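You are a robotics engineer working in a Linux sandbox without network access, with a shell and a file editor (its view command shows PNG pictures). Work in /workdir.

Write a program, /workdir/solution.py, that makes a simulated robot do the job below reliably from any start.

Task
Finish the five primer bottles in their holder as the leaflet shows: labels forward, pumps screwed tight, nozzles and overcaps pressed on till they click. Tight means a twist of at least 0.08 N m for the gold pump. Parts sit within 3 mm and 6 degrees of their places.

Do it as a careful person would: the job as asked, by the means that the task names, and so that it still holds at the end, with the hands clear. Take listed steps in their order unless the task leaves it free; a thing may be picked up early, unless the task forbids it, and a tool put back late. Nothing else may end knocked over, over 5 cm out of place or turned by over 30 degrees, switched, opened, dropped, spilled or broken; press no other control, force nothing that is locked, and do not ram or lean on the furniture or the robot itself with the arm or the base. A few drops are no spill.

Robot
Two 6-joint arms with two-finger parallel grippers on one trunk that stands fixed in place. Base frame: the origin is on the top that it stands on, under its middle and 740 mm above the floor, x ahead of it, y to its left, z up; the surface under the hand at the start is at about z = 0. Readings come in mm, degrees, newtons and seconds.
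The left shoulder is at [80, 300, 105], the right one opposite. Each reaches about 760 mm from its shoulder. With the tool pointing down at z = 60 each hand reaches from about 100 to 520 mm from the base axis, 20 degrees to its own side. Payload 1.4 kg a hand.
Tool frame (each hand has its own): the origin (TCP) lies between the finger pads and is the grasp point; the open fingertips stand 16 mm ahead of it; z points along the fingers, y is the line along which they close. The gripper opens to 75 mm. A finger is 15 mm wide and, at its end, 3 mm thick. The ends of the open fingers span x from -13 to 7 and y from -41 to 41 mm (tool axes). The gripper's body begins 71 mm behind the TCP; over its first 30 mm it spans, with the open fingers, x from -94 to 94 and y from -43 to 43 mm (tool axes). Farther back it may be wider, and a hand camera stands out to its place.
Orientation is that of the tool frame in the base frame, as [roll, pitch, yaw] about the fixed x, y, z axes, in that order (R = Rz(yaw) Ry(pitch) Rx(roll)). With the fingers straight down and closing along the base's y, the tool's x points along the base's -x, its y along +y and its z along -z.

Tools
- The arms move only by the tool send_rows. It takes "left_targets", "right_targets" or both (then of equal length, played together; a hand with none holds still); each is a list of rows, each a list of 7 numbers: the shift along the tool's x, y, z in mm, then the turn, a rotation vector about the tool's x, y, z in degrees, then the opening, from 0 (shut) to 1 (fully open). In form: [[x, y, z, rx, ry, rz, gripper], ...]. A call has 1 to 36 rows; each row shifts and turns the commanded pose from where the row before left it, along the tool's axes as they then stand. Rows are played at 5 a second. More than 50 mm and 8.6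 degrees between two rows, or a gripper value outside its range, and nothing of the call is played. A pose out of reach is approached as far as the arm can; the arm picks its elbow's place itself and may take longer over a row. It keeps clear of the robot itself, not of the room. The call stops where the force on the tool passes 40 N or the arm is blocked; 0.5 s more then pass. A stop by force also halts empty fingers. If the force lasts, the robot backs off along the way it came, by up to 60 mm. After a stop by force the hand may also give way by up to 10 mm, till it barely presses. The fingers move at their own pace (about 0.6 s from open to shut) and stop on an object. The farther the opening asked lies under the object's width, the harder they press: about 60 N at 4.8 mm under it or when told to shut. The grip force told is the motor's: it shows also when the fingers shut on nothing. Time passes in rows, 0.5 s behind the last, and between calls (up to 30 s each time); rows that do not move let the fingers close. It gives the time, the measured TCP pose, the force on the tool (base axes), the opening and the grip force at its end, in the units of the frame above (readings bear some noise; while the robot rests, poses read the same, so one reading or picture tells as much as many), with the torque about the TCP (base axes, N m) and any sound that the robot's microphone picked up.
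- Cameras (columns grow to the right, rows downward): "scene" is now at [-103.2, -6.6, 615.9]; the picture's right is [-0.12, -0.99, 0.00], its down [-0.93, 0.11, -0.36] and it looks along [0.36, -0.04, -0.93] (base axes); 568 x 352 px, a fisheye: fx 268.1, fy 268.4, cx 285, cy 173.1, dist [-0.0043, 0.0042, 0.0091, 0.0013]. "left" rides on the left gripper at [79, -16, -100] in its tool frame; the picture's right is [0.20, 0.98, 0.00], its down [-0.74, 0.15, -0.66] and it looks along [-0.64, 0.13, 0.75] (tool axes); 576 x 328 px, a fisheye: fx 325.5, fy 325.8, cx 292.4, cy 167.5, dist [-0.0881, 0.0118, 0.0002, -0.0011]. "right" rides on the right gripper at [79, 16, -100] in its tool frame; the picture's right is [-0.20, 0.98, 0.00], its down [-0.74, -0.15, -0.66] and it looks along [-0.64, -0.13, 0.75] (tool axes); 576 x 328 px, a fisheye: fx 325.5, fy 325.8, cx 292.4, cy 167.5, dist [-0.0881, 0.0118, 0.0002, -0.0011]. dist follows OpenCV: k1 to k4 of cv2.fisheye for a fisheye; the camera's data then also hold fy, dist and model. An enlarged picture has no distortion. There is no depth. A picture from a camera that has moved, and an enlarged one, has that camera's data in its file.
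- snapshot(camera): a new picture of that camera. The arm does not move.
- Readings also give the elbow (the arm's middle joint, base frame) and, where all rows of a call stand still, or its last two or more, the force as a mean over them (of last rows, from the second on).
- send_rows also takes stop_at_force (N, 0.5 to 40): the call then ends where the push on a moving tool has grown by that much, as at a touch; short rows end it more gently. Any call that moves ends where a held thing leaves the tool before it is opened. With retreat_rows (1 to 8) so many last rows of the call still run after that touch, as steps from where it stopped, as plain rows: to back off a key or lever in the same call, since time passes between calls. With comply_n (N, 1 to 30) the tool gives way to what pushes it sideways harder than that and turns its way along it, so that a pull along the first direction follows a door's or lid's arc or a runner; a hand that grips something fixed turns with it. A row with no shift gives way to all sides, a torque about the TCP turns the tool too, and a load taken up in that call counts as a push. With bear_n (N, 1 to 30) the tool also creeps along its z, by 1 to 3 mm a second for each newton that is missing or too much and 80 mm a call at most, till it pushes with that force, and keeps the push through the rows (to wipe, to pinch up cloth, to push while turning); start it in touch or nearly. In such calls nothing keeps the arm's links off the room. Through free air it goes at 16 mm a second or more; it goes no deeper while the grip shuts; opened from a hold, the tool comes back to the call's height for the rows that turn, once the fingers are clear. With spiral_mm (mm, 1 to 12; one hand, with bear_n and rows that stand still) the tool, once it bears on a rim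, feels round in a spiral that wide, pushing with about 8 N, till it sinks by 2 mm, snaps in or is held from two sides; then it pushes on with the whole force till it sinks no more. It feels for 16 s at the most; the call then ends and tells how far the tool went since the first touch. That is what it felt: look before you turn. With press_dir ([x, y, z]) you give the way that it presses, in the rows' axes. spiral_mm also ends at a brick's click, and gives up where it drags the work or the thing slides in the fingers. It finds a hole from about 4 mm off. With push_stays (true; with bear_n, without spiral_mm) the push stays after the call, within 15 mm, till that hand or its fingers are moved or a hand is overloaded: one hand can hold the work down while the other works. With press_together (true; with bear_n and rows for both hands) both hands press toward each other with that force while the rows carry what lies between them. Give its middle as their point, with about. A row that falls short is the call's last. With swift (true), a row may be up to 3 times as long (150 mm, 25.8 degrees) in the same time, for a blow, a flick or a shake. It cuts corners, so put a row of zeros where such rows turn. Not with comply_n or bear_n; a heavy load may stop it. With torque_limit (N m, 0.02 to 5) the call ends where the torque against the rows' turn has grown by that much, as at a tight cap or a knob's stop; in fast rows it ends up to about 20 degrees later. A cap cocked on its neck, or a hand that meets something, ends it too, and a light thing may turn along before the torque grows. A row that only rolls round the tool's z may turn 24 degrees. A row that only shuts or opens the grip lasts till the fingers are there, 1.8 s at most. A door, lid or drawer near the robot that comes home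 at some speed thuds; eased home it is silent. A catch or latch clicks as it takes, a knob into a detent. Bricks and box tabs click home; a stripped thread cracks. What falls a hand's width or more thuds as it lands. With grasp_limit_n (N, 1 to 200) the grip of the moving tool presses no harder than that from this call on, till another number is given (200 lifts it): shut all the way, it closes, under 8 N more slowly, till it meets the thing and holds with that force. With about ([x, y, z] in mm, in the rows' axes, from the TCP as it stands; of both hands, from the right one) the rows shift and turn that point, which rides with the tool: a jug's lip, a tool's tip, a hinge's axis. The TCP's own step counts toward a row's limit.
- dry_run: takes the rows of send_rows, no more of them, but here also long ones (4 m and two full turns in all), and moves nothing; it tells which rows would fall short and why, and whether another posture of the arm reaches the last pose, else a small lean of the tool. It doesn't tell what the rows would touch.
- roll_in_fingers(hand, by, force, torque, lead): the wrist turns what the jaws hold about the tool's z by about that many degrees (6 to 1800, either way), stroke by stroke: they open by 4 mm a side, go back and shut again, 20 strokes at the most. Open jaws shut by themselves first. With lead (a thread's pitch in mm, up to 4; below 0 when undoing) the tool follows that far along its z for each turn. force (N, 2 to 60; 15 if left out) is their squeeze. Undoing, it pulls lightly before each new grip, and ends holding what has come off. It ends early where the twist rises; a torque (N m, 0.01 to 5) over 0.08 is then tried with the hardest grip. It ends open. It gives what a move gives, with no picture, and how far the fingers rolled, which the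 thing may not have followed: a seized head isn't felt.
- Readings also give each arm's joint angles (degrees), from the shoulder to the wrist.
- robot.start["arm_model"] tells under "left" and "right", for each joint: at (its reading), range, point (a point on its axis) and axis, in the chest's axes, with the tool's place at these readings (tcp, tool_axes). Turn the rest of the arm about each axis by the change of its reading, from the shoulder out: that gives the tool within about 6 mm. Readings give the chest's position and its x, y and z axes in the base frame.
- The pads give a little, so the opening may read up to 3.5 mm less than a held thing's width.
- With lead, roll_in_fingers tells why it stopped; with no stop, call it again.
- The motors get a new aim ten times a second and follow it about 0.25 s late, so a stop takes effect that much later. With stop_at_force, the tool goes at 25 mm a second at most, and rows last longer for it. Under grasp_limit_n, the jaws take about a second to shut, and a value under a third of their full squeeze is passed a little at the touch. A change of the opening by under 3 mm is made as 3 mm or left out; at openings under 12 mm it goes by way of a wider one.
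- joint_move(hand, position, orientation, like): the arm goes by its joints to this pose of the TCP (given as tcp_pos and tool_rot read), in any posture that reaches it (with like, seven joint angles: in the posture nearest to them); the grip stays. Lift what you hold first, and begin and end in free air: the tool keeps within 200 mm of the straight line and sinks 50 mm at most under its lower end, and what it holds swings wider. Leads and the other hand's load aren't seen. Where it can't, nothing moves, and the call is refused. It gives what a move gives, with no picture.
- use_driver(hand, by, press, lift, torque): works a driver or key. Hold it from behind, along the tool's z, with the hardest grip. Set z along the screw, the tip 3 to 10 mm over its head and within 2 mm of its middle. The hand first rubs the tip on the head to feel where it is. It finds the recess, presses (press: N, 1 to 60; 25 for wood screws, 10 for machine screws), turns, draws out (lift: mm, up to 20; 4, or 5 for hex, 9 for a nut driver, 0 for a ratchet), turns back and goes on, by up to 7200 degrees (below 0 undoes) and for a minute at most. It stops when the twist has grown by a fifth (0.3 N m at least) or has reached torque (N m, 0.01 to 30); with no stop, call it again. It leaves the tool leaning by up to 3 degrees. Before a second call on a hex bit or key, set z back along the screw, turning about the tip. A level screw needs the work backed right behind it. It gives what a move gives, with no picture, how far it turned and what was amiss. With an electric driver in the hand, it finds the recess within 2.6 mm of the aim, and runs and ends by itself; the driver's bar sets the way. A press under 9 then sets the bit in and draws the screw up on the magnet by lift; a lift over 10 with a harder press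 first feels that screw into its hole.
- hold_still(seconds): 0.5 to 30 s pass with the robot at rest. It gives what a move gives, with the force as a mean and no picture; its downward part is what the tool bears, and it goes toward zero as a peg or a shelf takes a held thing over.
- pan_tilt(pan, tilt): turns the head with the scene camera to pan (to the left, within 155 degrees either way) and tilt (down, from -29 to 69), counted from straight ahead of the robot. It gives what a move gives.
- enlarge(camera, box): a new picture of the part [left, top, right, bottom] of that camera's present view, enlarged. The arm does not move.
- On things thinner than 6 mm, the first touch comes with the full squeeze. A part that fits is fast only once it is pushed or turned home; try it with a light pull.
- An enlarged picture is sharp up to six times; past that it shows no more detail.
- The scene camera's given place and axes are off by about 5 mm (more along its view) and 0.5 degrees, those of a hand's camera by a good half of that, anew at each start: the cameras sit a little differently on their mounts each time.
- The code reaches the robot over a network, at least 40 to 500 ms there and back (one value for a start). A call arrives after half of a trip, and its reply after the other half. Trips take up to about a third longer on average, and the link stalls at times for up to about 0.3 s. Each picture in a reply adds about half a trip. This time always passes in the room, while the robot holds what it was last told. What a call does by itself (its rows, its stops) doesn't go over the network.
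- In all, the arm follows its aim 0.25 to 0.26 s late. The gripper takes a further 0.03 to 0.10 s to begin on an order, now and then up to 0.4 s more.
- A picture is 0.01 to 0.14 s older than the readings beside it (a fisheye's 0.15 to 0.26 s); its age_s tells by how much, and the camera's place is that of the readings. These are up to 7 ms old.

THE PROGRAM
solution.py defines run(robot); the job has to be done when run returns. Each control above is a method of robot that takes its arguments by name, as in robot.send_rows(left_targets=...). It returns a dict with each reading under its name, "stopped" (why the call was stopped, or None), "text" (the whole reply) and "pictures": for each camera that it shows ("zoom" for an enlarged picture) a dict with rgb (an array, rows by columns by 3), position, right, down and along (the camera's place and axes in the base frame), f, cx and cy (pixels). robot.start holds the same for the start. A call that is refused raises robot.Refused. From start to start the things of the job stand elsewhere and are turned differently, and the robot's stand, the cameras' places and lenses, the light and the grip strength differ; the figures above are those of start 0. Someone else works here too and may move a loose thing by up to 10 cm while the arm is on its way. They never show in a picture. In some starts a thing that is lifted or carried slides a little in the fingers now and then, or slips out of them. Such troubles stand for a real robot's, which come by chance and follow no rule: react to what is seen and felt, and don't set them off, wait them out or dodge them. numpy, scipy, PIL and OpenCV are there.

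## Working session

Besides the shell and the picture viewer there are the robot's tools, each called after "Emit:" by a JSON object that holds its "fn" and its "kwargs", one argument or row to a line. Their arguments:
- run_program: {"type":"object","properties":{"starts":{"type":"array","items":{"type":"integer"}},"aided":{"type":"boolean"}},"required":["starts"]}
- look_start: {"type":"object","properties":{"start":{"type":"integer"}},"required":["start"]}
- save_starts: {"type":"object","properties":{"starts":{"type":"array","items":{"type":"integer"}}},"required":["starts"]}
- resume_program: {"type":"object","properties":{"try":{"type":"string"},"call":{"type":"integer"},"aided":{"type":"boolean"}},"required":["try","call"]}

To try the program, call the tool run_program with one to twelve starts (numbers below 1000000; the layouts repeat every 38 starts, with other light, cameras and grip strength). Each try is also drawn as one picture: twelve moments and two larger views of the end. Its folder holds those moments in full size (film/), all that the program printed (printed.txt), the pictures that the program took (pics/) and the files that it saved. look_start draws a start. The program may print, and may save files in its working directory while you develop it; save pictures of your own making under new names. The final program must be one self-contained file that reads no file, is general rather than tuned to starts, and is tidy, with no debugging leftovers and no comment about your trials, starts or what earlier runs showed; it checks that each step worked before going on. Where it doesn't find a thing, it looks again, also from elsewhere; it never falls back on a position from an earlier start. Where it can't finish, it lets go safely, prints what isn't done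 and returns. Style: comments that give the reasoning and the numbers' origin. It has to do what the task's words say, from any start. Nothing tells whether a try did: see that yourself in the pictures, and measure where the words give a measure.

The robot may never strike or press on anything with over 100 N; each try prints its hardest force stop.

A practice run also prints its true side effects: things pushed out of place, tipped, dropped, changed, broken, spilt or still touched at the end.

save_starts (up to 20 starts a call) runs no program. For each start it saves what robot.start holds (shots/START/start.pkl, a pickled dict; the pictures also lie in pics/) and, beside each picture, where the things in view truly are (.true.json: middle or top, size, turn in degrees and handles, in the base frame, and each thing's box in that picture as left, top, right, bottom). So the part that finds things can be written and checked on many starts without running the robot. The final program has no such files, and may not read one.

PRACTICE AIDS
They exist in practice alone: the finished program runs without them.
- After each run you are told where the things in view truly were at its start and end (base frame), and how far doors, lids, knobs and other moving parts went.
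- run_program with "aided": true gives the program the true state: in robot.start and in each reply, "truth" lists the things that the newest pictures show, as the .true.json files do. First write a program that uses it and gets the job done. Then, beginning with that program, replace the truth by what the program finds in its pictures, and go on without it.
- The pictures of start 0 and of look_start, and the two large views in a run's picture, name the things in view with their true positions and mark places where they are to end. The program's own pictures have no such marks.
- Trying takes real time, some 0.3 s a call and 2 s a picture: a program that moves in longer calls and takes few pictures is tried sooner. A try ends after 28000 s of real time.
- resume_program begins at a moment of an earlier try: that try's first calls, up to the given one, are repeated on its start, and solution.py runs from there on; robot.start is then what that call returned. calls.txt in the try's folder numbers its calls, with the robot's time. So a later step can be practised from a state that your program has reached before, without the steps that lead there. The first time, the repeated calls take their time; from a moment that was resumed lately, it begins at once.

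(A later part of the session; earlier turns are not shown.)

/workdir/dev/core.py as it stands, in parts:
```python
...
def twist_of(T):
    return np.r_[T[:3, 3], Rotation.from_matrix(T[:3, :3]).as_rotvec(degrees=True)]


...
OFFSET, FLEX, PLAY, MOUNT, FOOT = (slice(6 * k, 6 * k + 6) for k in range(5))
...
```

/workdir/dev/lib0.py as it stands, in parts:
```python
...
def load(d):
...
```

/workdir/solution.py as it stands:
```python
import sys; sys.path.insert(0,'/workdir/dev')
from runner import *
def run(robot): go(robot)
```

View /workdir/pics/a.png

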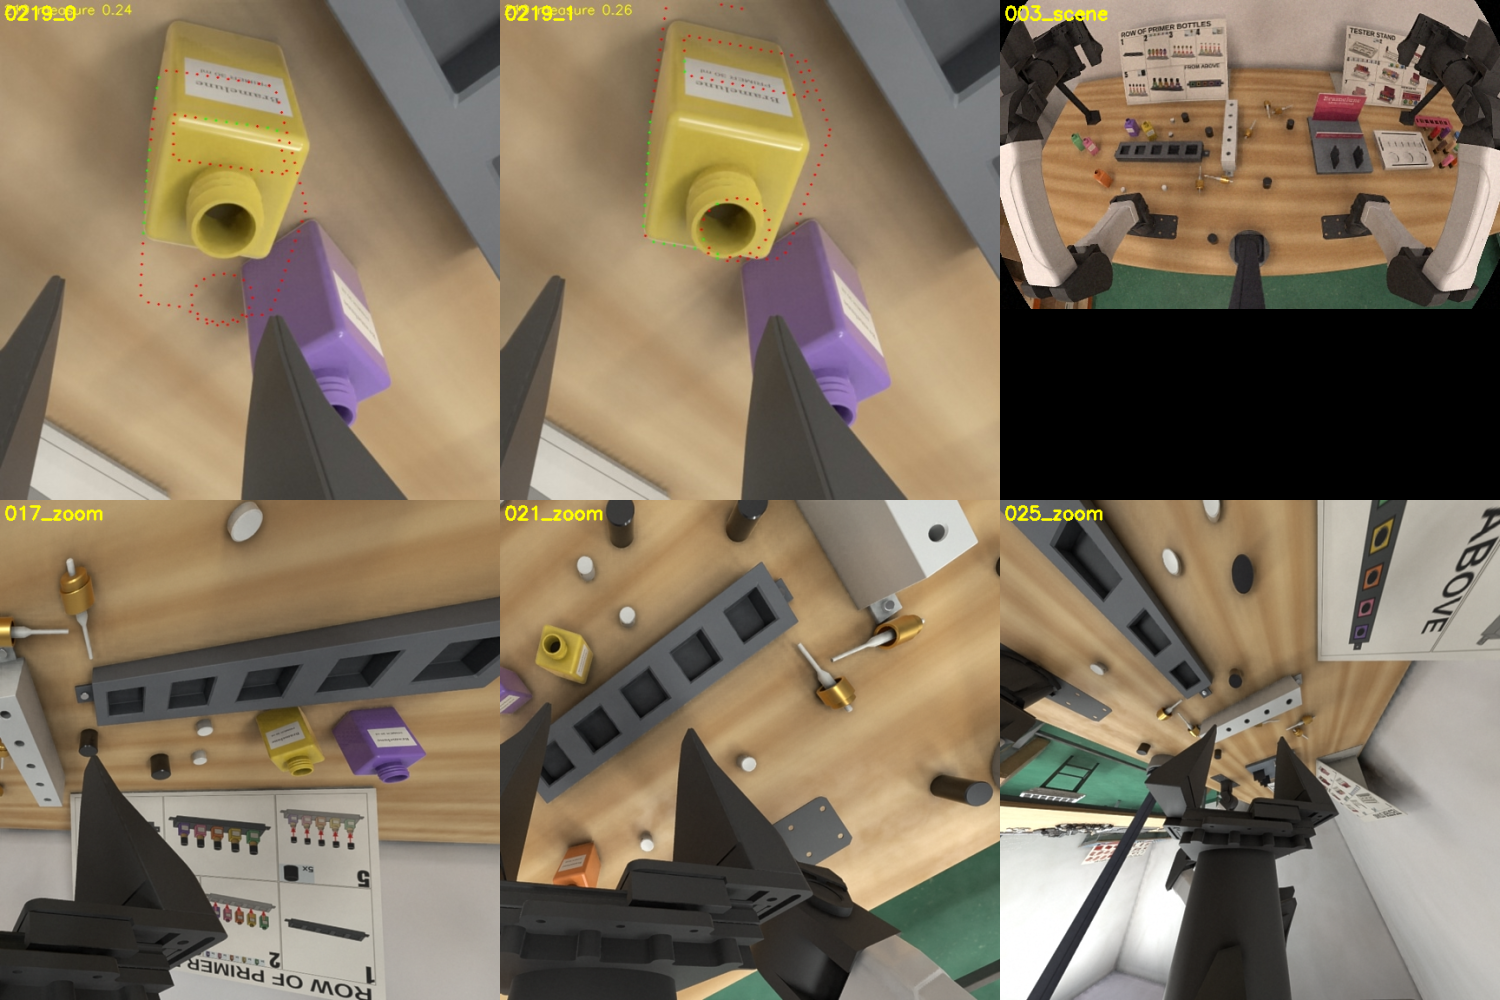

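```bash
cd /workdir/dev; cat src/pa_job.py
```

```text
# ======================================================================================
# The job
# ======================================================================================

STEPS = ("bottle", "pump", "nozzle", "overcap")  # the leaflet's order: all five of each in turn
EASY, FAIR = 8.0, 4.5  # scores of moves that leave room for errors of some millimetres, and of about one
MOST_STEPS = 120       # twenty are needed if no part has to be put aside or turned over
MOST_SETBACKS = 12     # in a row, with no part gone home in between


class Job:
    def __init__(self, robot):
        self.rig = Rig(robot)
        self.holder = None
        self.counts = [0] * 5     # how many parts are home at each pocket, from the left
        self.stacks = [None] * 5  # each bottle with these parts, as one thing
        self.doubtful = []        # pockets at which a part may have been left on its seat, but not home
        self.stale = True         # whether the loose parts have to be looked for
        self.setbacks = 0         # since the last part went home
        self.tried = []           # the moves that were begun and did not bring a part home
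        self.checks_left = 2      # of the row of bare bottles

    # ---- what is where

    def kind_for(self, pocket):
        return STEPS[self.counts[pocket]] if self.counts[pocket] else COLOURS[pocket]

    def open_pockets(self):
        return [k for k, count in enumerate(self.counts) if count == min(self.counts)]

    def base(self, pocket):
        return self.stacks[pocket] or self.holder

    def floor(self, pocket):
        return self.holder.pose @ shift(0, PITCH * (2 - pocket), POCKET_FLOOR)

    def seat(self, pocket):
        """Where the pocket's next part is to be let go."""
        return raised(self.floor(pocket), {**SEATS, "pump": PUMP_LOOSE}.get(self.kind_for(pocket), 0.0))

    def loose(self, *kinds):
        """The loose parts of these kinds (or of all), from the left."""
        parts = [thing for thing in self.rig.things if thing.kind in (kinds or KINDS)]
        return sorted(parts, key=lambda part: -part.middle[1])

    def record(self, pocket, part):
        """The part is home, and from now on one with its bottle."""
        self.counts[pocket] += 1
        stack = Thing("stack", self.floor(pocket), stack_pieces(COLOURS[pocket], self.counts[pocket]))
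        self.rig.things = self.rig.besides(part, self.stacks[pocket]) + [stack]
        self.stacks[pocket], self.doubtful, self.setbacks = stack, [], 0

    def find_fittings(self, pan, tilt):
        """Find the fixed things with the head turned so. Gives a calibration on them, or None."""
        rig = self.rig
        rig.head_error = np.eye(4)
        rig.turn_head(pan, tilt)
        view = rig.look(None, slab((200, 400), (-430, 530), (0,)).corners)
        self.holder = holder = find_holder([view])
        holder.pose = Fit([view], holder, [], (10, 10, 0.01, 0.01, 0.01, 3), reach=8).pose
        rack = Thing("rack", holder.pose @ shift(60, -240))  # the two are bolted down together
        rig.things = [holder, rack, Thing("pole", np.eye(4)), *(Thing("foot", shift(*arm_base(side))) for side in (1, -1)),
                      *(Thing("other", holder.pose, pieces) for pieces in FITTINGS)]
        calibration = Calibration(rig, [holder, rack])
        for pan in (30, 0, -30):
            rig.turn_head(pan, tilt)
            calibration.sight(None, rig.look(None, np.vstack([holder.corners(), rack.corners()])))
        rig.things.append(find_leaflet([view], holder))
        return calibration if len(calibration.sightings) > 1 else None

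    def prepare(self):
        """Find the fixed things, and calibrate both arms and all cameras on them."""
        self.rig.play({arm: arm.aims_along([PARKED]) for arm in self.rig.arms})
        calibration = self.find_fittings(0, 58) or self.find_fittings(20, 52) or self.find_fittings(-20, 64)
        if calibration is None:
            raise Trouble("the holder is not to be seen")
        for arm in self.rig.arms:
            calibration.run(arm)
            park(arm)

    def take_stock(self):
        """Forget where the loose parts were, and find them afresh."""
        former = self.loose()
        self.rig.things = self.rig.besides(*former)
        wanted = collections.Counter(kind for pocket, colour in enumerate(COLOURS)
                                     for kind in (colour, *STEPS[1:])[self.counts[pocket]:])
        survey(self.rig, self.holder, wanted, [self.kind_for(pocket) for pocket in self.open_pockets()], former)
        self.stale = False
        trace("stock", self)

    # ---- choosing the next move

    @contextlib.contextmanager
    def holder_filled(self):
        """For planning: as if all bottles stood in the holder."""
        things, stacks = self.rig.things, self.stacks
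        self.stacks = [stack or Thing("stack", self.floor(k), SHAPES[COLOURS[k]]) for k, stack in enumerate(stacks)]
        self.rig.things = self.rig.besides(*stacks) + self.stacks
        try:
            yield
        finally:
            self.rig.things, self.stacks = things, stacks

    def wiser(self, moves):
        """These moves, with those marked down that take or fit a part like one that has been tried in vain."""
        def doubt(move, other):
            grasp_twist = twist_of(move.hold @ inv(move.part.pose) @ other.part.pose @ inv(other.hold))
            if norm(grasp_twist[:3]) < 25 and norm(grasp_twist[3:]) < 25:
                return 0.5
            same_task = (move.arm, move.part.kind, move.pocket) == (other.arm, other.part.kind, other.pocket)
            return 0.75 if same_task and move.pocket is not None and move.hold[:3, 2] @ other.hold[:3, 2] > 0.98 else 1.0

        return [move._replace(score=move.score * np.prod([doubt(move, other) for other in self.tried])) for move in moves]

    def direct(self, part, pocket, known, without=()):
        return self.wiser(direct_moves(self.rig.arms, part, self.seat(pocket), self.base(pocket), pocket, known, without))

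    def relays(self, part, pockets=()):
        """Moves that put the part elsewhere, judged also by how well it can be fitted at pockets from there."""
        moves, verdicts, known = [], {}, {}
        for move in sorted(self.wiser(relay_moves(self.rig.arms, part)), key=lambda move: -move.score):
            resting = come_to_rest(part, move.goal)
            way = resting.pose[:2, 0 if stands(resting) else 2] * (part.kind in COLOURS or not stands(resting))
            key = (*np.round(resting.middle / 30), *np.round(way * 2), round(resting.axis[2]))
            if key not in verdicts and len(verdicts) < 40 and sum(score > EASY for score in verdicts.values()) < 5:
                onward = [each.score for pocket in pockets for each in self.direct(resting, pocket, known, [part])]
                if part.kind != "pump" and not stands(resting):
                    onward.append(0.7 * righting(self.rig.arms, part, resting, known))
                verdicts[key] = max(onward, default=0.0) if pockets else ease(self.rig.arms, resting, [part])
            moves.append(move._replace(score=jointly(move.score, max(verdicts.get(key, 0.0), 0.5))))
        return moves

    def in_the_way(self):
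        """Parts that lie on the holder, or so near to it that its bottles would hem them in."""
        for part in self.loose():
            gap = self.holder.pieces[0].distance(apply(inv(self.holder.pose), part.corners() * (1, 1, 0) + 5 * UP)).min()
            if gap < -2:
                yield part
            elif gap < 80 and part.kind not in COLOURS and min(self.counts) == 0:
                with self.holder_filled():
                    later = ease(self.rig.arms, part)
                if later < FAIR and ease(self.rig.arms, part) > 1.25 * later:
                    yield part

    def hindrances(self, part):
        """The loose parts without which this one would be easier to take."""
        near = sorted(self.loose(), key=lambda other: other.distance(apply(part.pose, part.skin)).min())
        near, before = [other for other in near if other is not part][:5], ease(self.rig.arms, part)
        for count in range(1, len(near) + 1):
            if before < FAIR and ease(self.rig.arms, part, near[:count]) > before + 2:
                return near[:count][::-1]
        return []

    def ways_to_free(self, part, moves):
        """Lists of moves: the fair ones among these, those that make room round the part, and the rest."""
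        yield [move for move in moves if move.score >= FAIR]
        for other in self.hindrances(part):
            yield self.relays(other)
        yield [move for move in moves if move.score < FAIR]

    def options(self):
        """Lists of possible moves, those that are preferred first."""
        for part in self.in_the_way():
            yield from self.ways_to_free(part, self.relays(part))
        pockets, known, moves = self.open_pockets(), {}, collections.defaultdict(list)
        # Parts from the left go to pockets on the left, so that mostly one arm reaches both.
        pairs = sorted((abs(rank - order) * (part.kind not in COLOURS), order, rank, part, pocket)
                       for order, pocket in enumerate(pockets)
                       for rank, part in enumerate(self.loose(self.kind_for(pocket))))
        for *_, part, pocket in pairs:
            direct = self.direct(part, pocket, known)
            yield [move for move in direct if move.score >= EASY]
            moves[part] += [move for move in direct if move.score < EASY]
        for part in moves:  # a second grasp has its risks, too
            relays = self.relays(part, [pocket for *_, other, pocket in pairs if other is part][:2])
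            moves[part] += [move._replace(score=0.75 * move.score) for move in relays]
            yield [move for move in moves[part] if move.score >= FAIR]
        for part in moves:
            yield from self.ways_to_free(part, [move for move in moves[part] if move.score < FAIR])

    def approach(self, moves):
        """The best of these moves that can be made, or None."""
        return approach(sorted(moves, key=lambda move: -move.score + 0.5 * move.arm.parked))

    # ---- doing it

    def find_on_seat(self, pocket):
        """Look from a few sides whether the pocket's next part sits on its seat, and if so, get it home."""
        part, base = Thing(self.kind_for(pocket), self.seat(pocket)), self.base(pocket)
        self.rig.things = [thing for thing in self.rig.things if thing.kind not in KINDS or not overlap(thing, part)] + [part]
        grip = GRIPS[part.kind][0]
        moves = [Move(score, arm, part, grip, hold, part.pose, pocket) for arm in self.rig.arms
                 for group in grasps(arm, part, grip) for score, hold in group if abs(hold[0, 2]) < 0.45]
        for _ in range(3):
            move = self.approach(moves)
            if move is None:
                break
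            fitting = Fitting(move.arm, part, base, move.goal)
            try:
                fitting.find_on_seat()
            except Trouble:
                moves = [other for other in moves if angle_between(other.hold[1, :3], move.hold[1, :3]) > 50]
            else:
                return self.finish(move, fitting)
        self.rig.things.remove(part)

    def finish(self, move, fitting):
        """See to it that a part that sits on its seat is home."""
        part, self.doubtful = move.part, [move.pocket]
        if part.kind in COLOURS:
            if not fitting.is_home(3.5):
                self.doubtful = []
                raise Trouble(f"the {part.kind} bottle does not sit in its pocket")
        elif part.kind == "pump":
            Screwing(self.rig, fitting.base, part).run()
        else:  # it may have snapped on before, and then stays silent
            grasp(move)
            try:
                fitting.press()
            finally:
                let_go(move.arm, 25)
            if not fitting.is_home(4.5):  # it has had twice the force that it needs, unless it sits askew
                raise Trouble(f"the {part.kind} is not all the way down")
        self.record(move.pocket, part)

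    def fit(self, move):
        """Bring the held part home."""
        base = self.base(move.pocket)
        fitting = Fitting(move.arm, move.part, base, carry_over(move.arm, base, move.goal))
        self.doubtful = [move.pocket]
        if move.part.kind not in ("nozzle", "overcap"):
            fitting.insert()
            self.finish(move, fitting)
        elif fitting.press_on() and fitting.is_home(2.2):  # a loose nozzle stands 3 mm higher or more
            self.record(move.pocket, move.part)
        else:
            raise Trouble(f"the {move.part.kind} did not snap on")

    def looks_right(self, stack):
        """Whether the head's camera sees the bottle with its parts where it should stand, label forward."""
        others = self.rig.besides(stack)
        for tilt in (55, 45):
            self.rig.turn_head(heading(stack.middle), tilt)
            view = self.rig.look(None, around(stack.middle, 110))
            with contextlib.suppress(Trouble):
                seen = stack.at(measure(view, stack, others, 4, (2, 2, 2, 0.5, 0.5, 1)))
                trace("label", label_evidence(view, seen, others))
                if norm(seen.middle - stack.middle) < 7 and label_evidence(view, seen, others) > 0:
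                    return True
        return False

    def check_bottles(self):
        """Before the pumps go on, a bottle that does not look right can still count as loose again."""
        self.free_hands()
        self.checks_left -= 1
        for pocket, stack in enumerate(self.stacks):
            if not self.looks_right(stack):
                self.rig.things.remove(stack)
                self.stacks[pocket], self.counts[pocket] = None, 0
        if min(self.counts) == 0:
            raise Trouble("a bottle does not stand in its pocket with its label forward")
        self.checks_left = 0

    def step(self):
        """Get one part home, or at least nearer to that."""
        trace("step", self)
        if self.doubtful:
            return self.find_on_seat(self.doubtful.pop())
        if self.counts == [1] * 5 and self.checks_left:
            self.check_bottles()
        if self.stale:
            self.take_stock()
        move = next(filter(None, map(self.approach, self.options())), None)
        if move is None:
            self.doubtful = self.open_pockets()
            raise Trouble(f"no {STEPS[min(self.counts)]} can be taken")
        trace("move", self, move, move.pocket)
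        self.tried.append(move._replace(part=move.part.at(move.part.pose)))
        if still_suits(move):
            pick(move)
            if move.pocket is None:
                put_down(move.arm, [move.goal])
            else:
                self.fit(move)
                self.tried.pop()

    def free_hands(self):
        """Put down what a hand still holds, and draw both arms back."""
        for arm in self.rig.arms:
            if not arm.parked:
                relax(arm)
                if arm.held and holds(arm, arm.grip):
                    self.doubtful = []
                    with contextlib.suppress(Trouble):
                        rise(arm, max(OVER_PARTS - arm.held.corners()[:, 2].min(), 5))
                    put_down(arm)
                else:
                    with contextlib.suppress(Trouble):
                        let_go(arm, 30)
                park(arm)

    def work(self):
        for _ in range(MOST_STEPS):
            if min(self.counts) == len(STEPS) or self.setbacks > MOST_SETBACKS:
                return
            try:
                if self.stale:
                    self.free_hands()
                self.step()
            except Exception as trouble:  # whatever went wrong, the hands must not stay as they are
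                print(f"Looking again, as {trouble}.")
                trace("trouble", self, trouble)
                self.setbacks += 1
                self.stale = True

    def report(self):
        faults = [f"the {colour} bottle is not in the holder" if count == 0 else f"the {colour} bottle has no {STEPS[count]}"
                  for colour, count in zip(COLOURS, self.counts) if count < len(STEPS)]
        faults += [f"the {colour} bottle does not look right" for colour, stack in zip(COLOURS, self.stacks)
                   if stack and not self.looks_right(stack)]
        faults += [f"the {arm.name} hand is not clear" for arm in self.rig.arms if not arm.parked]
        print("Not done: " + "; ".join(faults) + "." if faults else "All five bottles are finished.")

    def run(self):
        try:
            self.prepare()
        except Trouble as trouble:
            print(f"Cannot begin, as {trouble}.")
        else:
            self.work()
        self.wind_up()

    def wind_up(self):
        for _ in range(3):
            with contextlib.suppress(Trouble):
                self.free_hands()
        self.report()


def run(robot):
    Job(robot).run()
```

```bash
cd /workdir/dev; cat src/p2_vision.py src/p4_robot.py
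```

```text
# ======================================================================================
# Vision: colours, and fitting a thing's outline to the edges in a picture
# ======================================================================================

# Colours are judged against the bench's wood, which cancels each camera's cast and gain.
# Each is a stretch in the plane (ln red/green, ln blue/green), counted from neutral grey,
# with its width and its range of ln(green / wood's green).
GREY_IN_WOOD = (-0.19, 0.30)
PALETTE = {
    "wood": ((0.15, -0.24), (0.26, -0.40), 0.035, (-0.75, 0.40)),
    "green": ((-0.25, -0.22), (-0.80, -0.45), 0.10, (-1.2, 0.8)),
    "yellow": ((0.09, -0.62), (0.19, -1.60), 0.045, (-0.9, 0.9)),
    "orange": ((0.42, -0.50), (0.85, -1.20), 0.06, (-1.4, 0.5)),
    "pink": ((0.30, 0.05), (0.80, 0.35), 0.08, (-1.4, 0.6)),
    "purple": ((0.18, 0.35), (0.45, 0.95), 0.08, (-1.6, 0.4)),
    "gold": ((0.19, -0.58), (0.52, -1.25), 0.05, (-1.3, 0.9)),
    "white": ((0.00, 0.02), (0.06, -0.11), 0.04, (-0.30, 1.0)),
    "slate": ((-0.07, 0.12), (0.02, -0.04), 0.04, (-1.25, -0.20)),
    "black": ((-0.06, 0.12), (0.28, -0.42), 0.08, (-2.6, -1.00)),
}
GRID_LOW, GRID_STEP, GRID_SIZE = np.array([-1.0, -1.8, -2.4]), np.array([0.02, 0.03, 0.08]), (100, 100, 44)


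def colour_tables():
    """For each colour, the chance that a pixel of given chroma and brightness has it."""
    a, b, v = (low + gap * np.arange(n) for low, gap, n in zip(GRID_LOW, GRID_STEP, GRID_SIZE))
    chroma = np.stack(np.meshgrid(a, b, indexing="ij"), -1)
    fit = {}
    for name, (start, end, width, (dimmest, brightest)) in PALETTE.items():
        along = np.subtract(end, start)
        share = np.clip((chroma - start) @ along / (along @ along), 0, 1)
        off = norm(chroma - start - share[..., None] * along, axis=-1) / width
        out = np.maximum(0, np.maximum(dimmest - v, v - brightest)) / 0.1
        fit[name] = (1 + (off[..., None] ** 2 + out ** 2) / 6) ** -4  # a bell with long tails
    total = sum(fit.values()) + 0.004
    fit["yellow"] += 0.6 * fit["gold"]  # in the shade it mirrors the wood, and looks golden
    return {name: (value / total).astype(np.float32).ravel() for name, value in fit.items()}


COLOUR_TABLES = colour_tables()


def sample(image, points):
    """Bilinear samples of an image at an array of (column, row) points."""
    flat = points.reshape(-1, points.shape[-2], 2).astype(np.float32)
    values = cv2.remap(image, flat[..., 0], flat[..., 1], cv2.INTER_LINEAR, borderMode=cv2.BORDER_REPLICATE)
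    return values.reshape(points.shape[:-1] + image.shape[2:])


def camera_pose(picture):
    T = shift(*picture["position"])
    axes = np.array([picture["right"], picture["down"], picture["along"]]).T
    T[:3, :3] = Rotation.from_matrix(axes).as_matrix()
    return T


def fisheye_pixels(lens, points):
    """Where points, given in the camera's axes, lie in its whole picture."""
    off = np.hypot(points[..., :1], points[..., 1:2]) + 1e-9
    angle = np.minimum(np.arctan2(off, points[..., 2:]), 1.5)
    bent = angle * (1 + sum(k * angle ** (2 * n + 2) for n, k in enumerate(lens["dist"])))
    return points[..., :2] / off * bent * (lens["f"], lens["fy"]) + (lens["cx"], lens["cy"])


def wood_colour(picture):
    """The bench's colour in a whole picture: the commonest hue among the brownish pixels."""
    rgb = cv2.blur(picture["rgb"].astype(np.float32), (5, 5)).reshape(-1, 3) + 4
    chroma = np.log(rgb[:, ::2] / rgb[:, 1:2])
    brown = (chroma[:, 0] > 0.08) & (chroma[:, 1] < -0.15) & (rgb[:, 1] > 40)
    typical = brown & (norm(chroma - np.median(chroma[brown], 0), axis=1) < 0.08)
    return np.median(rgb[typical], 0) - 4


class View:
    """An enlarged picture (these have no distortion) and its camera's pose."""

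    def __init__(self, picture, pose, wood, robot_parts=()):
        self.rgb = cv2.GaussianBlur(picture["rgb"].astype(np.float32), (0, 0), 0.6)
        self.size = np.array(self.rgb.shape[1::-1])
        self.f, self.centre = picture["f"], np.array([picture["cx"], picture["cy"]])
        self.pose, self.wood, self.robot_parts = pose, wood, list(robot_parts)
        self.maps = {}
        # The exposure changes from picture to picture, so take the wood's brightness from this one.
        log = np.log((self.rgb[::6, ::6].reshape(-1, 3) + 4) / (wood + 4))
        wooden = (norm(log[:, ::2] - log[:, 1:2], axis=1) < 0.09) & (log[:, 1] > -0.7)
        if wooden.mean() > 0.08:
            self.wood = (wood + 4) * np.exp(np.median(log[wooden, 1])) - 4

    @property
    def eye(self):
        return self.pose[:3, 3]

    def depth(self, points):
        return (points - self.eye) @ self.pose[:3, 2]

    def in_front(self, corners):
        """The corners of what is left of a convex piece once the part beside and behind the camera is cut off."""
        depths = self.depth(corners) - 40
        ahead = depths > 0
        near, far = corners[~ahead][:, None], corners[ahead]
        share = depths[~ahead][:, None] / (depths[~ahead][:, None] - depths[ahead])
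        return np.vstack([far, (near + share[..., None] * (far - near)).reshape(-1, 3)])

    def project(self, points):
        local = (points - self.eye) @ self.pose[:3, :3]
        return self.f * local[..., :2] / np.maximum(local[..., 2:], 1.0) + self.centre

    def rays(self, pixels):
        flat = (np.asarray(pixels, float) - self.centre) / self.f
        return unit(np.concatenate([flat, np.ones_like(flat[..., :1])], -1) @ self.pose[:3, :3].T)

    def on_level(self, pixels, z):
        rays = self.rays(pixels)
        return self.eye + rays * (z - self.eye[2]) / np.minimum(rays[..., 2:], -1e-3)

    def scale(self, point):
        """Pixels per mm at that point."""
        return self.f / max(self.depth(point), 1.0)

    def shows(self, pixels, border=4):
        return ((pixels > border) & (pixels < self.size - 1 - border)).all(-1)

    def likeness(self, colour):
        """A map that rises by about 1 from outside to inside a piece of that colour."""
        if "index" not in self.maps:
            log = np.log((self.rgb + 4) / (self.wood + 4).astype(np.float32))
            coords = (log[..., 0] - log[..., 1] - GREY_IN_WOOD[0],
                      log[..., 2] - log[..., 1] - GREY_IN_WOOD[1], log[..., 1])
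            cells = [np.clip((c - low) / gap + 0.5, 0, n - 1).astype(np.int32)
                     for c, low, gap, n in zip(coords, GRID_LOW, GRID_STEP, GRID_SIZE)]
            self.maps["index"] = np.ravel_multi_index(cells, GRID_SIZE)
            self.maps["dark"] = -3.5 * log.mean(2)  # merely darker than what lies round it
            self.maps["light"] = -self.maps["dark"]
        if colour not in self.maps:
            self.maps[colour] = COLOUR_TABLES[colour][self.maps["index"]]
        return self.maps[colour]


def first_hits(eye, rays, things):
    """For each piece of things that some ray meets: the piece and the rays' distances to it."""
    for thing in things:
        to_middle = thing.middle - eye
        if ((rays @ to_middle) ** 2 > to_middle @ to_middle - thing.radius ** 2).any():
            local_eye, local_rays = apply(inv(thing.pose), eye), rays @ thing.pose[:3, :3]
            for piece in thing.pieces:
                if piece.solid:
                    yield thing, piece, piece.entry(local_eye, local_rays)


class Outline:
    """Points along the visible edges of a thing's pieces, with outward normals in the picture.

    With free, all of the outline counts, shown or not. With plain, an edge counts whatever
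    its colours are: that suits a thing that is known to be there, in any shade and before any background.
    """

    def __init__(self, view, thing, others, count=160, free=False, plain=False):
        hulls = []
        for piece in thing.pieces:
            corners = view.in_front(apply(thing.pose, piece.corners))
            if piece.traced and len(corners) > 2:
                pixels = view.project(corners)
                order = cv2.convexHull(pixels.astype(np.float32), returnPoints=False)[:, 0]
                order = np.r_[order, order[0]]
                hulls.append((piece, corners[order], pixels[order]))
        length = sum(norm(np.diff(pixels, axis=0), axis=1).sum() for _, _, pixels in hulls)
        spacing = np.clip(length / count, 2.0, 12.0)
        points, normals, owners = [np.zeros((0, 3))], [np.zeros((0, 2))], []
        for piece, corners, pixels in hulls:
            sides = np.diff(pixels, axis=0) + 1e-9
            run = np.r_[0, np.cumsum(norm(sides, axis=1))]
            at = np.arange(min(spacing, run[-1]) / 2, run[-1], spacing)
            side = np.searchsorted(run, at) - 1
            share = ((at - run[side]) / (run[side + 1] - run[side]))[:, None]
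            nearness = 1 / view.depth(corners)[:, None]  # so that the points are evenly spread in the picture
            first, second = nearness[side] * (1 - share), nearness[side + 1] * share
            points.append((corners[side] * first + corners[side + 1] * second) / (first + second))
            normals.append(unit(sides[side])[:, ::-1] * (1, -1))
            owners += [piece] * len(at)
        points, normals, owners = np.vstack(points), np.vstack(normals), np.array(owners)
        keep = view.shows(view.project(points)) | free
        self.total = len(points)
        points, normals, owners = points[keep], normals[keep], owners[keep]

        # An edge is of no use where something stands before it, or has its colour behind it.
        colours = np.array([piece.colour for piece in owners], dtype="U8")
        slack = np.array([0.8 if piece.solid else 3.0 for piece in owners])
        nearest, alike = np.full(len(points), np.inf), np.zeros(len(points), bool)
        around = [thing] + [other for other in others if other is not thing] + view.robot_parts * (not free)
        for other, piece, reach in first_hits(view.eye, unit(points - view.eye), around):
            if other is thing:
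                reach[owners == piece] = np.inf
            closer = reach < nearest
            nearest[closer] = reach[closer]
            alike[closer] = (colours[closer] == piece.colour) & (other is thing or not plain)
        visible = nearest > norm(points - view.eye, axis=1) - slack
        keep = visible & ~alike
        self.points, self.normals, self.colours = points[keep], normals[keep], colours[keep]
        self.owners, self.pixels = owners[keep], view.project(points[keep])
        self.view, self.floor = view, 0.55 if plain else 0.12
        self.scale = view.scale(self.points.mean(0) if keep.any() else thing.middle)
        self.gap = max(2.0, 0.9 * self.scale)  # glossy rims mirror the bench; judge past them

    def likeness(self, pixels):
        """Each point's own colour map, read at pixels (one row of them for each point)."""
        values = np.zeros(pixels.shape[:-1], np.float32)
        for colour in set(self.colours):
            mine = self.colours == colour
            values[mine] = sample(self.view.likeness(colour), pixels[mine])
        return values

    def contrast(self, offsets, gap):
        """How much more the inside than the outside has the right colour, offsets away."""
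        at = self.pixels[:, None] + offsets
        across = gap * self.normals[:, None]
        return np.clip(self.likeness(at - across) - self.likeness(at + across), -0.3, 1.0)

    def agreement(self, offsets):
        """For each column of offsets, how well the outline lies on edges if its points are moved by them."""
        at, across = self.pixels[:, None] + offsets, 0.7 * self.gap * self.normals[:, None]
        inner, outer = sample(self.view.rgb, at - across), sample(self.view.rgb, at + across)
        sharpness = np.minimum(norm(inner - outer, axis=-1) / (inner + outer + 40).mean(-1) / 0.1, 1)
        return (sharpness * (self.floor + (1 - self.floor) * self.contrast(offsets, self.gap))).mean(0)

    def edges(self, reach):
        """The likeliest edge along each normal: its offset in pixels and its worth from 0 to 1."""
        offsets = np.arange(-reach - 1.5, reach + 1.6, 0.5)
        line = offsets[None, :, None] * self.normals[:, None]
        tangents = (self.normals[:, ::-1] * (1, -1))[:, None]
        profile = sum(sample(self.view.rgb, self.pixels[:, None] + line + k * tangents) for k in (-1.2, 0, 1.2))
        slope = norm(profile[:, 4:] - profile[:, :-4], axis=2)
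        relative = slope / (profile[:, 2:-2].mean(2) + 60)
        offsets = offsets[2:-2]
        contrast = np.maximum(self.contrast(line[:, 2:-2], self.gap), 0)
        peak = np.zeros(slope.shape, bool)
        peak[:, 1:-1] = (slope[:, 1:-1] >= slope[:, :-2]) & (slope[:, 1:-1] > slope[:, 2:])
        worth = peak * np.minimum(relative / 0.12, 1) * (self.floor + (1 - self.floor) * contrast)
        best = np.clip((worth * np.sqrt(relative) * np.exp(-(offsets / reach) ** 2)).argmax(1), 1, len(offsets) - 2)
        rows = np.arange(len(best))
        before, top, after = (slope[rows, best + k] for k in (-1, 0, 1))
        between = np.clip(0.5 * (before - after) / np.minimum(before - 2 * top + after, -1e-9), -0.5, 0.5)
        return offsets[best] + 0.5 * between, worth[rows, best]


def best_shift(view, thing, others, reach):
    """Slide the outline over the picture by up to reach pixels; gives (score, shift in pixels)."""
    outline = Outline(view, thing, others, count=90)
    if len(outline.pixels) < 12:
        return 0.0, np.zeros(2)
    best = np.zeros(2)
    while True:
        gap = max(reach / 7, 1.0)
        ticks = np.arange(-reach, reach + 0.01, gap)
        offsets = best + np.stack(np.meshgrid(ticks, ticks), -1).reshape(-1, 2)
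        scores = outline.contrast(offsets[None], max(gap * 0.8, outline.gap * 0.8)).sum(0)
        best = offsets[scores.argmax()]
        if gap <= 1.5:
            # A half hidden thing has to match better than a free one to score as much.
            return scores.max() / (0.7 * len(outline.pixels) + 0.3 * outline.total), best
        reach = gap * 1.5


class Fit:
    """A thing's pose as fitted to views, starting from a pose that is known to within spread.

    spread holds six standard deviations: shifts along and turns about axes (a 3 x 3 matrix
    of columns), through the point pivot. Afterwards score is the share of the visible
    outline that lies on edges, count the number of its points, and seen their share of all.
    """

    def __init__(self, views, thing, others, spread, reach=6.0, axes=np.eye(3), pivot=None, start=None, plain=False):
        pivot = thing.middle if pivot is None else pivot
        frame = np.kron(np.eye(2), axes)
        prior = np.zeros((7, 7))
        prior[:6, :6] = frame @ np.diag(1 / np.square(spread)) @ frame.T
        # The seventh unknown is how much wider the thing looks. A small round one is shaded toward its
        # outline and looks up to 0.3 mm narrower, which must not be taken for 3 mm more of distance.
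        prior[6, 6] = (0.25 if thing.kind in ("nozzle", "overcap") else 0.001) ** -2
        self.pose, self.pivot, self.plain = thing.pose if start is None else start, pivot, plain
        self.score = self.seen = self.count = 0
        for pixels in np.r_[np.geomspace(max(reach, 2.0), 2.0, 4), 2.0]:
            current = thing.at(self.pose)
            found = [self._measure(view, current, [o for o in others if o is not thing], pixels) for view in views]
            found = [each for each in found if each]
            if not found:
                self.score = self.seen = self.count = 0
                return
            slopes, offsets, worth, noise, seen = (np.concatenate(column) for column in zip(*found))
            so_far, change = np.r_[motion_between(thing.pose, self.pose, pivot), 0], np.zeros(7)
            for width in (pixels, pixels / 2, pixels / 3):
                miss = offsets - slopes @ change
                weight = worth / noise ** 2 / (1 + (miss / width) ** 2) ** 2
                information = slopes.T @ (slopes * weight[:, None])
                change = np.linalg.solve(information + prior, slopes.T @ (weight * offsets) - prior @ so_far)
            self.pose, self.covariance = moved(self.pose, change[:6], pivot), inv(information + prior)[:6, :6]
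            tolerance = 1.0 + noise.min() / 3
            self.score = np.mean(np.minimum(worth / 0.5, 1) * (abs(offsets - slopes @ change) < tolerance))
            self.seen, self.count = seen.max(), len(offsets)

    def _measure(self, view, thing, others, reach):
        outline = Outline(view, thing, others, count=220, plain=self.plain)
        count = len(outline.pixels)
        if count < 10:
            return None
        offsets, worth = outline.edges(reach)
        flat = (outline.pixels - view.centre) / view.f
        in_camera = np.c_[outline.normals, -(outline.normals * flat).sum(1)]
        along = in_camera @ view.pose[:3, :3].T * (view.f / view.depth(outline.points))[:, None]
        slopes = np.c_[along, np.radians(np.cross(outline.points - self.pivot, along)), np.full(count, outline.scale)]
        # Neighbouring edge points err alike, so together they count as about 25 independent
        # ones, each good to 0.4 px or to the 0.1 mm that the shapes are known to.
        noise = np.hypot(0.4, 0.1 * outline.scale) * np.sqrt(max(count / 25, 1))
        return slopes, offsets, worth, np.full(count, noise), [count / outline.total]



# ======================================================================================
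# Driving the robot
# ======================================================================================

class Trouble(Exception):
    """A step did not work out; whoever catches this looks again and tries anew."""


class NoWay(Trouble):
    """The arm cannot get there, and has not moved."""


class Blocked(Trouble):
    """The hand has met something."""


# What an arm's readings leave out: the joints' offsets, their flex in degrees per N m, the
# gears' play, and how the camera and the arm's foot sit. Means and spreads are from fits.
OFFSET, FLEX, PLAY, MOUNT, FOOT = (slice(6 * k, 6 * k + 6) for k in range(5))
ERROR_MEAN = np.r_[[0] * 6, 0, 0.05, 0.15, 0.2, 1.0, 0, 0.1, 0.04, 0.04, 0.04, 0.04, 0.08, [0] * 12]
ERROR_SPREAD = np.r_[1.8, 1.5, 1.8, 2.2, 2.0, 3.0, 0.01, 0.07, 0.15, 0.4, 0.7, 0.1, [0.06] * 6,
                     [2.5] * 3, [0.3] * 3, 8, 5, 2.5, 0.3, 0.7, 0.01]


class Arm:
    """One arm. Poses and joint angles are the true ones unless they are called read or aim."""

    def __init__(self, rig, name):
        self.rig, self.name, self.side = rig, name, 1 if name == "left" else -1
        self.read = rig.tool_reading(name)
        self.aim, self.aim_known = self.read, False
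        self.given_mount = inv(self.read) @ camera_pose(rig.lenses[name])
        self.play, self.motors = np.zeros(6), self.read_q
        self.lead = np.zeros(6)  # of the joints' aim over their readings, as last seen in free air
        self.opening = FULL_OPENING
        self.held = self.grip = self.hold = None  # the part in the fingers, how, and its pose in the tool's frame
        self.set_errors(ERROR_MEAN)

    def set_errors(self, errors):
        self.errors = errors
        self.mount = self.given_mount @ step(errors[MOUNT])
        self.foot = moved(np.eye(4), errors[FOOT], arm_base(self.side))

    def bias(self, q):
        """True less read joint angles."""
        return self.errors[OFFSET] + self.errors[FLEX] * gravity_torques(self.side, q) - self.errors[PLAY] * self.play

    def frames(self, q):
        return [self.foot @ frame for frame in link_poses(self.side, q)]

    def forward(self, q):
        return self.foot @ forward(self.side, q)

    def inverse(self, T):
        return inverse(self.side, inv(self.foot) @ T)

    def room(self, q):
        return joint_room(q - self.errors[OFFSET])

    @property
    def read_q(self):
        return inverse(self.side, self.read)

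    @property
    def q(self):
        return self.read_q + self.bias(self.read_q)

    @property
    def pose(self):
        return self.forward(self.q)

    @property
    def width(self):
        return self.rig.readings[self.name + "_gripper_width"]

    @property
    def parked(self):
        return abs(self.read_q - PARKED).max() < 12

    def note(self, read):
        """Take a new reading of the tool's pose."""
        self.read = read
        self.motors_at(self.read_q)
        if self.held:
            self.held.pose = self.pose @ self.hold

    def motors_at(self, q):
        """Keep track of the side of its play on which each gear lies."""
        self.play = np.clip(self.play + (q - self.motors) / np.maximum(self.errors[PLAY], 0.03), -1, 1)
        self.motors = q

    def body(self, with_camera=True, q=None):
        q = self.q if q is None else q
        hand = hand_pieces(self.width) + CAMERA_PIECES[self.side] * with_camera
        return [Thing("robot", self.forward(q), hand)] + [
            Thing("robot", frame, pieces) for frame, pieces in zip(self.frames(q), LINK_PIECES)]

    def rows_to(self, aims):
        rows = []
        for aim in aims:
            rows.append([*map(float, twist_of(inv(self.aim) @ aim)), self.opening / FULL_OPENING])
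            self.aim, q = aim, inverse(self.side, aim)
            self.motors_at(np.clip(self.motors, q - 0.5, q + 0.5))  # friction lets them lag so much
        return rows

    def aims_along(self, corners, pace=lambda q: 1.0):
        """Aims along straight lines in joint space; pace tells which share of a row's limit each step may take."""
        aims, here = [], inverse(self.side, self.aim)
        for corner in corners:
            fine = np.linspace(here, corner, 60)
            poses = forward(self.side, fine)
            steps = inv(poses[:-1]) @ poses[1:]
            sizes = np.maximum(norm(steps[:, :3, 3], axis=1) / 48,
                               np.degrees(Rotation.from_matrix(steps[:, :3, :3]).magnitude()) / 8.2)
            run = np.r_[0, np.cumsum(sizes / pace(fine[1:]) + 1e-9)]
            at = np.interp(np.linspace(0, run[-1], int(run[-1]) + 2)[1:], run, np.linspace(0, 1, 60))
            aims += list(forward(self.side, here + at[:, None] * (corner - here)))
            here = corner
        return aims


class Rig:
    """The robot's controls, its newest readings and its cameras."""

    def __init__(self, robot):
        self.robot, self.readings = robot, robot.start
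        self.lenses = robot.start["pictures"]
        self.arms = [Arm(self, "left"), Arm(self, "right")]
        self.wood = {name: wood_colour(picture) for name, picture in self.lenses.items()}
        self.head, self.head_error = camera_pose(self.lenses["scene"]), np.eye(4)
        self.things = []  # all that is known to stand on the bench
        self.snaps = 0    # how many have been heard
        self.dice = np.random.default_rng(2)

    def tool_reading(self, name):
        T = shift(*self.readings[name + "_tcp_pos"])
        T[:3, :3] = Rotation.from_euler("xyz", self.readings[name + "_tool_rot"], degrees=True).as_matrix()
        return T

    def call(self, control, **arguments):
        try:
            reply = getattr(self.robot, control)(**arguments)
        except self.robot.Refused as refusal:
            for arm in self.arms:
                arm.aim, arm.aim_known = arm.read, False
            raise Trouble(f"{control} was refused: {refusal}") from None
        self.snaps += any(line.startswith("heard") and "snap" in line for line in reply["text"].splitlines())
        if "left_tcp_pos" in reply:
            self.readings = reply
            for arm in self.arms:
                arm.note(self.tool_reading(arm.name))
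        return reply

    def play(self, aims, **options):
        """Send each arm through its aims. Gives the last reply; after a stop the rest is dropped."""
        count = max(len(each) for each in aims.values())
        aims = {arm: list(each) + [each[-1]] * (count - len(each)) for arm, each in aims.items()}
        for first in range(0, count, 36):
            rows = {arm.name + "_targets": arm.rows_to(each[first:first + 36]) for arm, each in aims.items()}
            reply = self.call("send_rows", **rows, **options)
            if "out of reach" in reply["text"]:
                reply["stopped"] = "out of reach"
            if reply["stopped"] or "bear_n" in options or "comply_n" in options:
                for arm in aims:
                    arm.aim, arm.aim_known = arm.read, False
            if reply["stopped"]:
                break
        return reply

    def besides(self, *things):
        return [thing for thing in self.things if thing not in things]

    def turn_head(self, pan, tilt):
        self.call("pan_tilt", pan=pan, tilt=tilt)
        self.head = camera_pose(self.call("snapshot", camera="scene")["pictures"]["scene"])

    def look(self, arm, points):
        """An enlarged view of these points, from that arm's camera or (with None) the head's."""
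        name = arm.name if arm else "scene"
        lens = self.lenses[name]
        pose = arm.pose @ arm.mount if arm else self.head @ self.head_error
        pixels = fisheye_pixels(lens, apply(inv(pose), points))
        size = np.array(lens["rgb"].shape[1::-1])
        low, high = np.clip(pixels.min(0), 0, size), np.clip(pixels.max(0), 0, size)
        half = np.clip((high - low).max() / 2, 48, size / 2)  # 96 px is the sharpest enlargement
        middle = np.clip((low + high) / 2, half, size - half)
        corners = [int(round(v)) for v in (*(middle - half), *(middle + half))]
        picture = self.call("enlarge", camera=name, box=corners)["pictures"]["zoom"]
        if arm:
            arm.note(camera_pose(picture) @ inv(arm.given_mount))
            pose = arm.pose @ arm.mount
        else:
            pose = camera_pose(picture) @ self.head_error
        parts = [part for each in self.arms for part in each.body(with_camera=each is not arm)]
        return View(picture, pose, self.wood[name], parts)
```

```bash
cd /workdir/dev; cat > t60.py <<'E'
from runner import *
import sys
for run,ckn in [a.split(':') for a in sys.argv[1:]]:
    job=pickle.load(open(f'/workdir/runs/{run}/ck{ckn}.pkl','rb')); g=job.rig
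    print(run)
    for a in g.arms: print(a.name,'off',a.errors[OFFSET],'mount',a.errors[MOUNT],'foot',a.errors[FOOT],'flex',a.errors[FLEX]*10)
    print('head',twist_of(g.head_error),[ (t.kind,twist_of(t.pose)) for t in g.things[:2]])
E
python t60.py 045_start17:94; ls ../runs/045_start18 | grep ck | sort -V | head -1; cat harness.py | head -80; cat replay.py
```

```text
045_start17
left off [-5.3  2.3  1.5 -2.9  0.6 -0.4] mount [-17.6  -9.7   7.5   0.1   0.2   0.9] foot [-13.9 -32.6  16.9  -1.5  -0.5   0. ] flex [  0.   -0.9   3.2  -4.4 -36.1   0. ]
right off [ 0.6 -0.2 -0.2  2.1  1.1  3.2] mount [-0.  -1.5 -5.1  0.3  0.   0. ] foot [11.8  1.7 -2.   0.  -0.5  0. ] flex [ 0.   0.2  1.2  2.  14.8  0.1]
head [ 0.1 -2.8  1.   0.3  0.1 -0.2] [('holder', array([300.7, 303.5,   0. ,   0. ,   0. ,   0.3])), ('rack', array([361.7,  63.3,   0. ,   0. ,   0. ,   0.2]))]
ck79.pkl
"""Development only: logs every call, and reads such logs back."""
import pickle, glob, cv2, numpy as np, traceback, sys, time
class Logged:
    def __init__(s, robot):
        s.robot=robot; s.start=robot.start; s.Refused=robot.Refused; s.log=[]; s.n=0; s.truth={}; s.tag=None
    def __getattr__(s, name):
        f=getattr(s.robot,name)
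        def call(**k):
            try: r=f(**k)
            except s.Refused as e:
                s.log.append(dict(n=s.n,name=name,args=k,refused=str(e),reply={},pics={})); raise
            s.n+=1; s.last=r
            s.log.append(dict(n=s.n,name=name,args=k,reply={a:b for a,b in r.items() if a!='pictures'},pics={c:{a:b for a,b in p.items() if a!='rgb'} for c,p in r['pictures'].items()}))
            return r
        return call
    def save(s, **extra):
        pickle.dump(s.log,open('log.pkl','wb')); pickle.dump(s.start,open('start.pkl','wb'))
        if extra: pickle.dump(extra,open('extra.pkl','wb'))
def load_run(d):
    files=[f for f in sorted(glob.glob(d+'/pics/*.png'),key=lambda f:(int(f.split('/')[-1].split('_')[0]),f)) if '/000_' not in f]
    log=pickle.load(open(d+'/log.pkl','rb')); k=0
    for e in log:
        for c,p in e['pics'].items():
            p['file']=files[k]; k+=1
    return log
def rgb(p): return dict(p,rgb=cv2.imread(p['file'])[:,:,::-1].copy())
def checkpoint(obj,rig,path):
    r=rig.robot; rig.robot=None
    try: pickle.dump(obj,open(path,'wb'))
    finally: rig.robot=r
def record_views(rig,robot):
    """Keep every look (without its pixels) for offline study."""
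    import core
    robot.views=[]; old=core.Rig.look
    def look(self,arm,points,*a,**k):
        v=old(self,arm,points,*a,**k); v.n=robot.n; v.name=arm.name if arm else 'scene'; v.tag=getattr(robot,'tag',None)
        robot.views.append(dict(n=v.n,name=v.name,tag=v.tag,pose=v.pose.copy(),wood=self.wood[v.name],tool=arm.pose if arm else None,width=arm.width if arm else None,
            bodies=[(e.side,e.q,e.foot,e.width,e is not arm) for e in self.arms],rq=arm.read_q if arm else None,play=arm.play.copy() if arm else None))
        return v
    core.Rig.look=look
def load_views(d,pick=lambda r:True):
    import core
    log={e['n']:e for e in load_run(d) if 'refused' not in e}; X=pickle.load(open(d+'/extra.pkl','rb')); out=[]
    for r in X['views']:
        if not pick(r): continue
        parts=[]
        for side,q,foot,w,cam in r['bodies']:
            parts+=[core.Thing('robot',foot@core.forward(side,q),core.hand_pieces(w)+core.CAMERA_PIECES[side]*cam)]+[core.Thing('robot',foot@f,p) for f,p in zip(core.link_poses(side,q),core.LINK_PIECES)]
        v=core.View(rgb(log[r['n']]['pics']['zoom']),r['pose'],r['wood'],parts); v.__dict__.update({k:x for k,x in r.items() if k not in('pose','wood')}); out.append(v)
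    return out,X
def truth_of(start):
    """Union of the true things over what is stored for that layout."""
    import json,os
    seen=[]
    def add(L):
        for t in L or []:
            if not any(s['name']==t['name'] and np.linalg.norm(np.subtract(s['centre'],t['centre']))<4 for s in seen): seen.append(t)
    for f in glob.glob(f'/workdir/shots/{start%38}/pics/*.true.json'): add(json.load(open(f))['things'])
    for f in glob.glob(f'/workdir/runs/00[568]_start{start%38}/log.pkl'):
        for e in pickle.load(open(f,'rb')): add(e['reply'].get('truth'))
    return seen
class Replay:
    """Feeds a program the replies of a logged run."""
    class Refused(Exception): pass
    class End(BaseException): pass
    def __init__(s,d): s.log=load_run(d); s.start=pickle.load(open(d+'/start.pkl','rb')); s.i=0
    def __getattr__(s,name):
        def call(**k):
            if s.i>=len(s.log): raise Replay.End('log ended')
            e=s.log[s.i]
            if e['name']!=name: raise Replay.End(f'call {s.i+1} was {e["name"]}, now {name}')
            s.i+=1
            if 'refused' in e: raise Replay.Refused(e['refused'])
            return dict(e['reply'],pictures={c:{a:b for a,b in rgb(p).items() if a!='file'} for c,p in e['pics'].items()})
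        return call
import sys,os,runpy; sys.path.insert(0,'/workdir/dev')
from harness import *
for d in sys.argv[1:]:
    d=os.path.abspath(d); here=os.getcwd(); r=Replay(d); os.chdir(d)
    try: runpy.run_path('/workdir/solution.py')['run'](r)
    except Replay.End as e: print(d,e)
    os.chdir(here)
```

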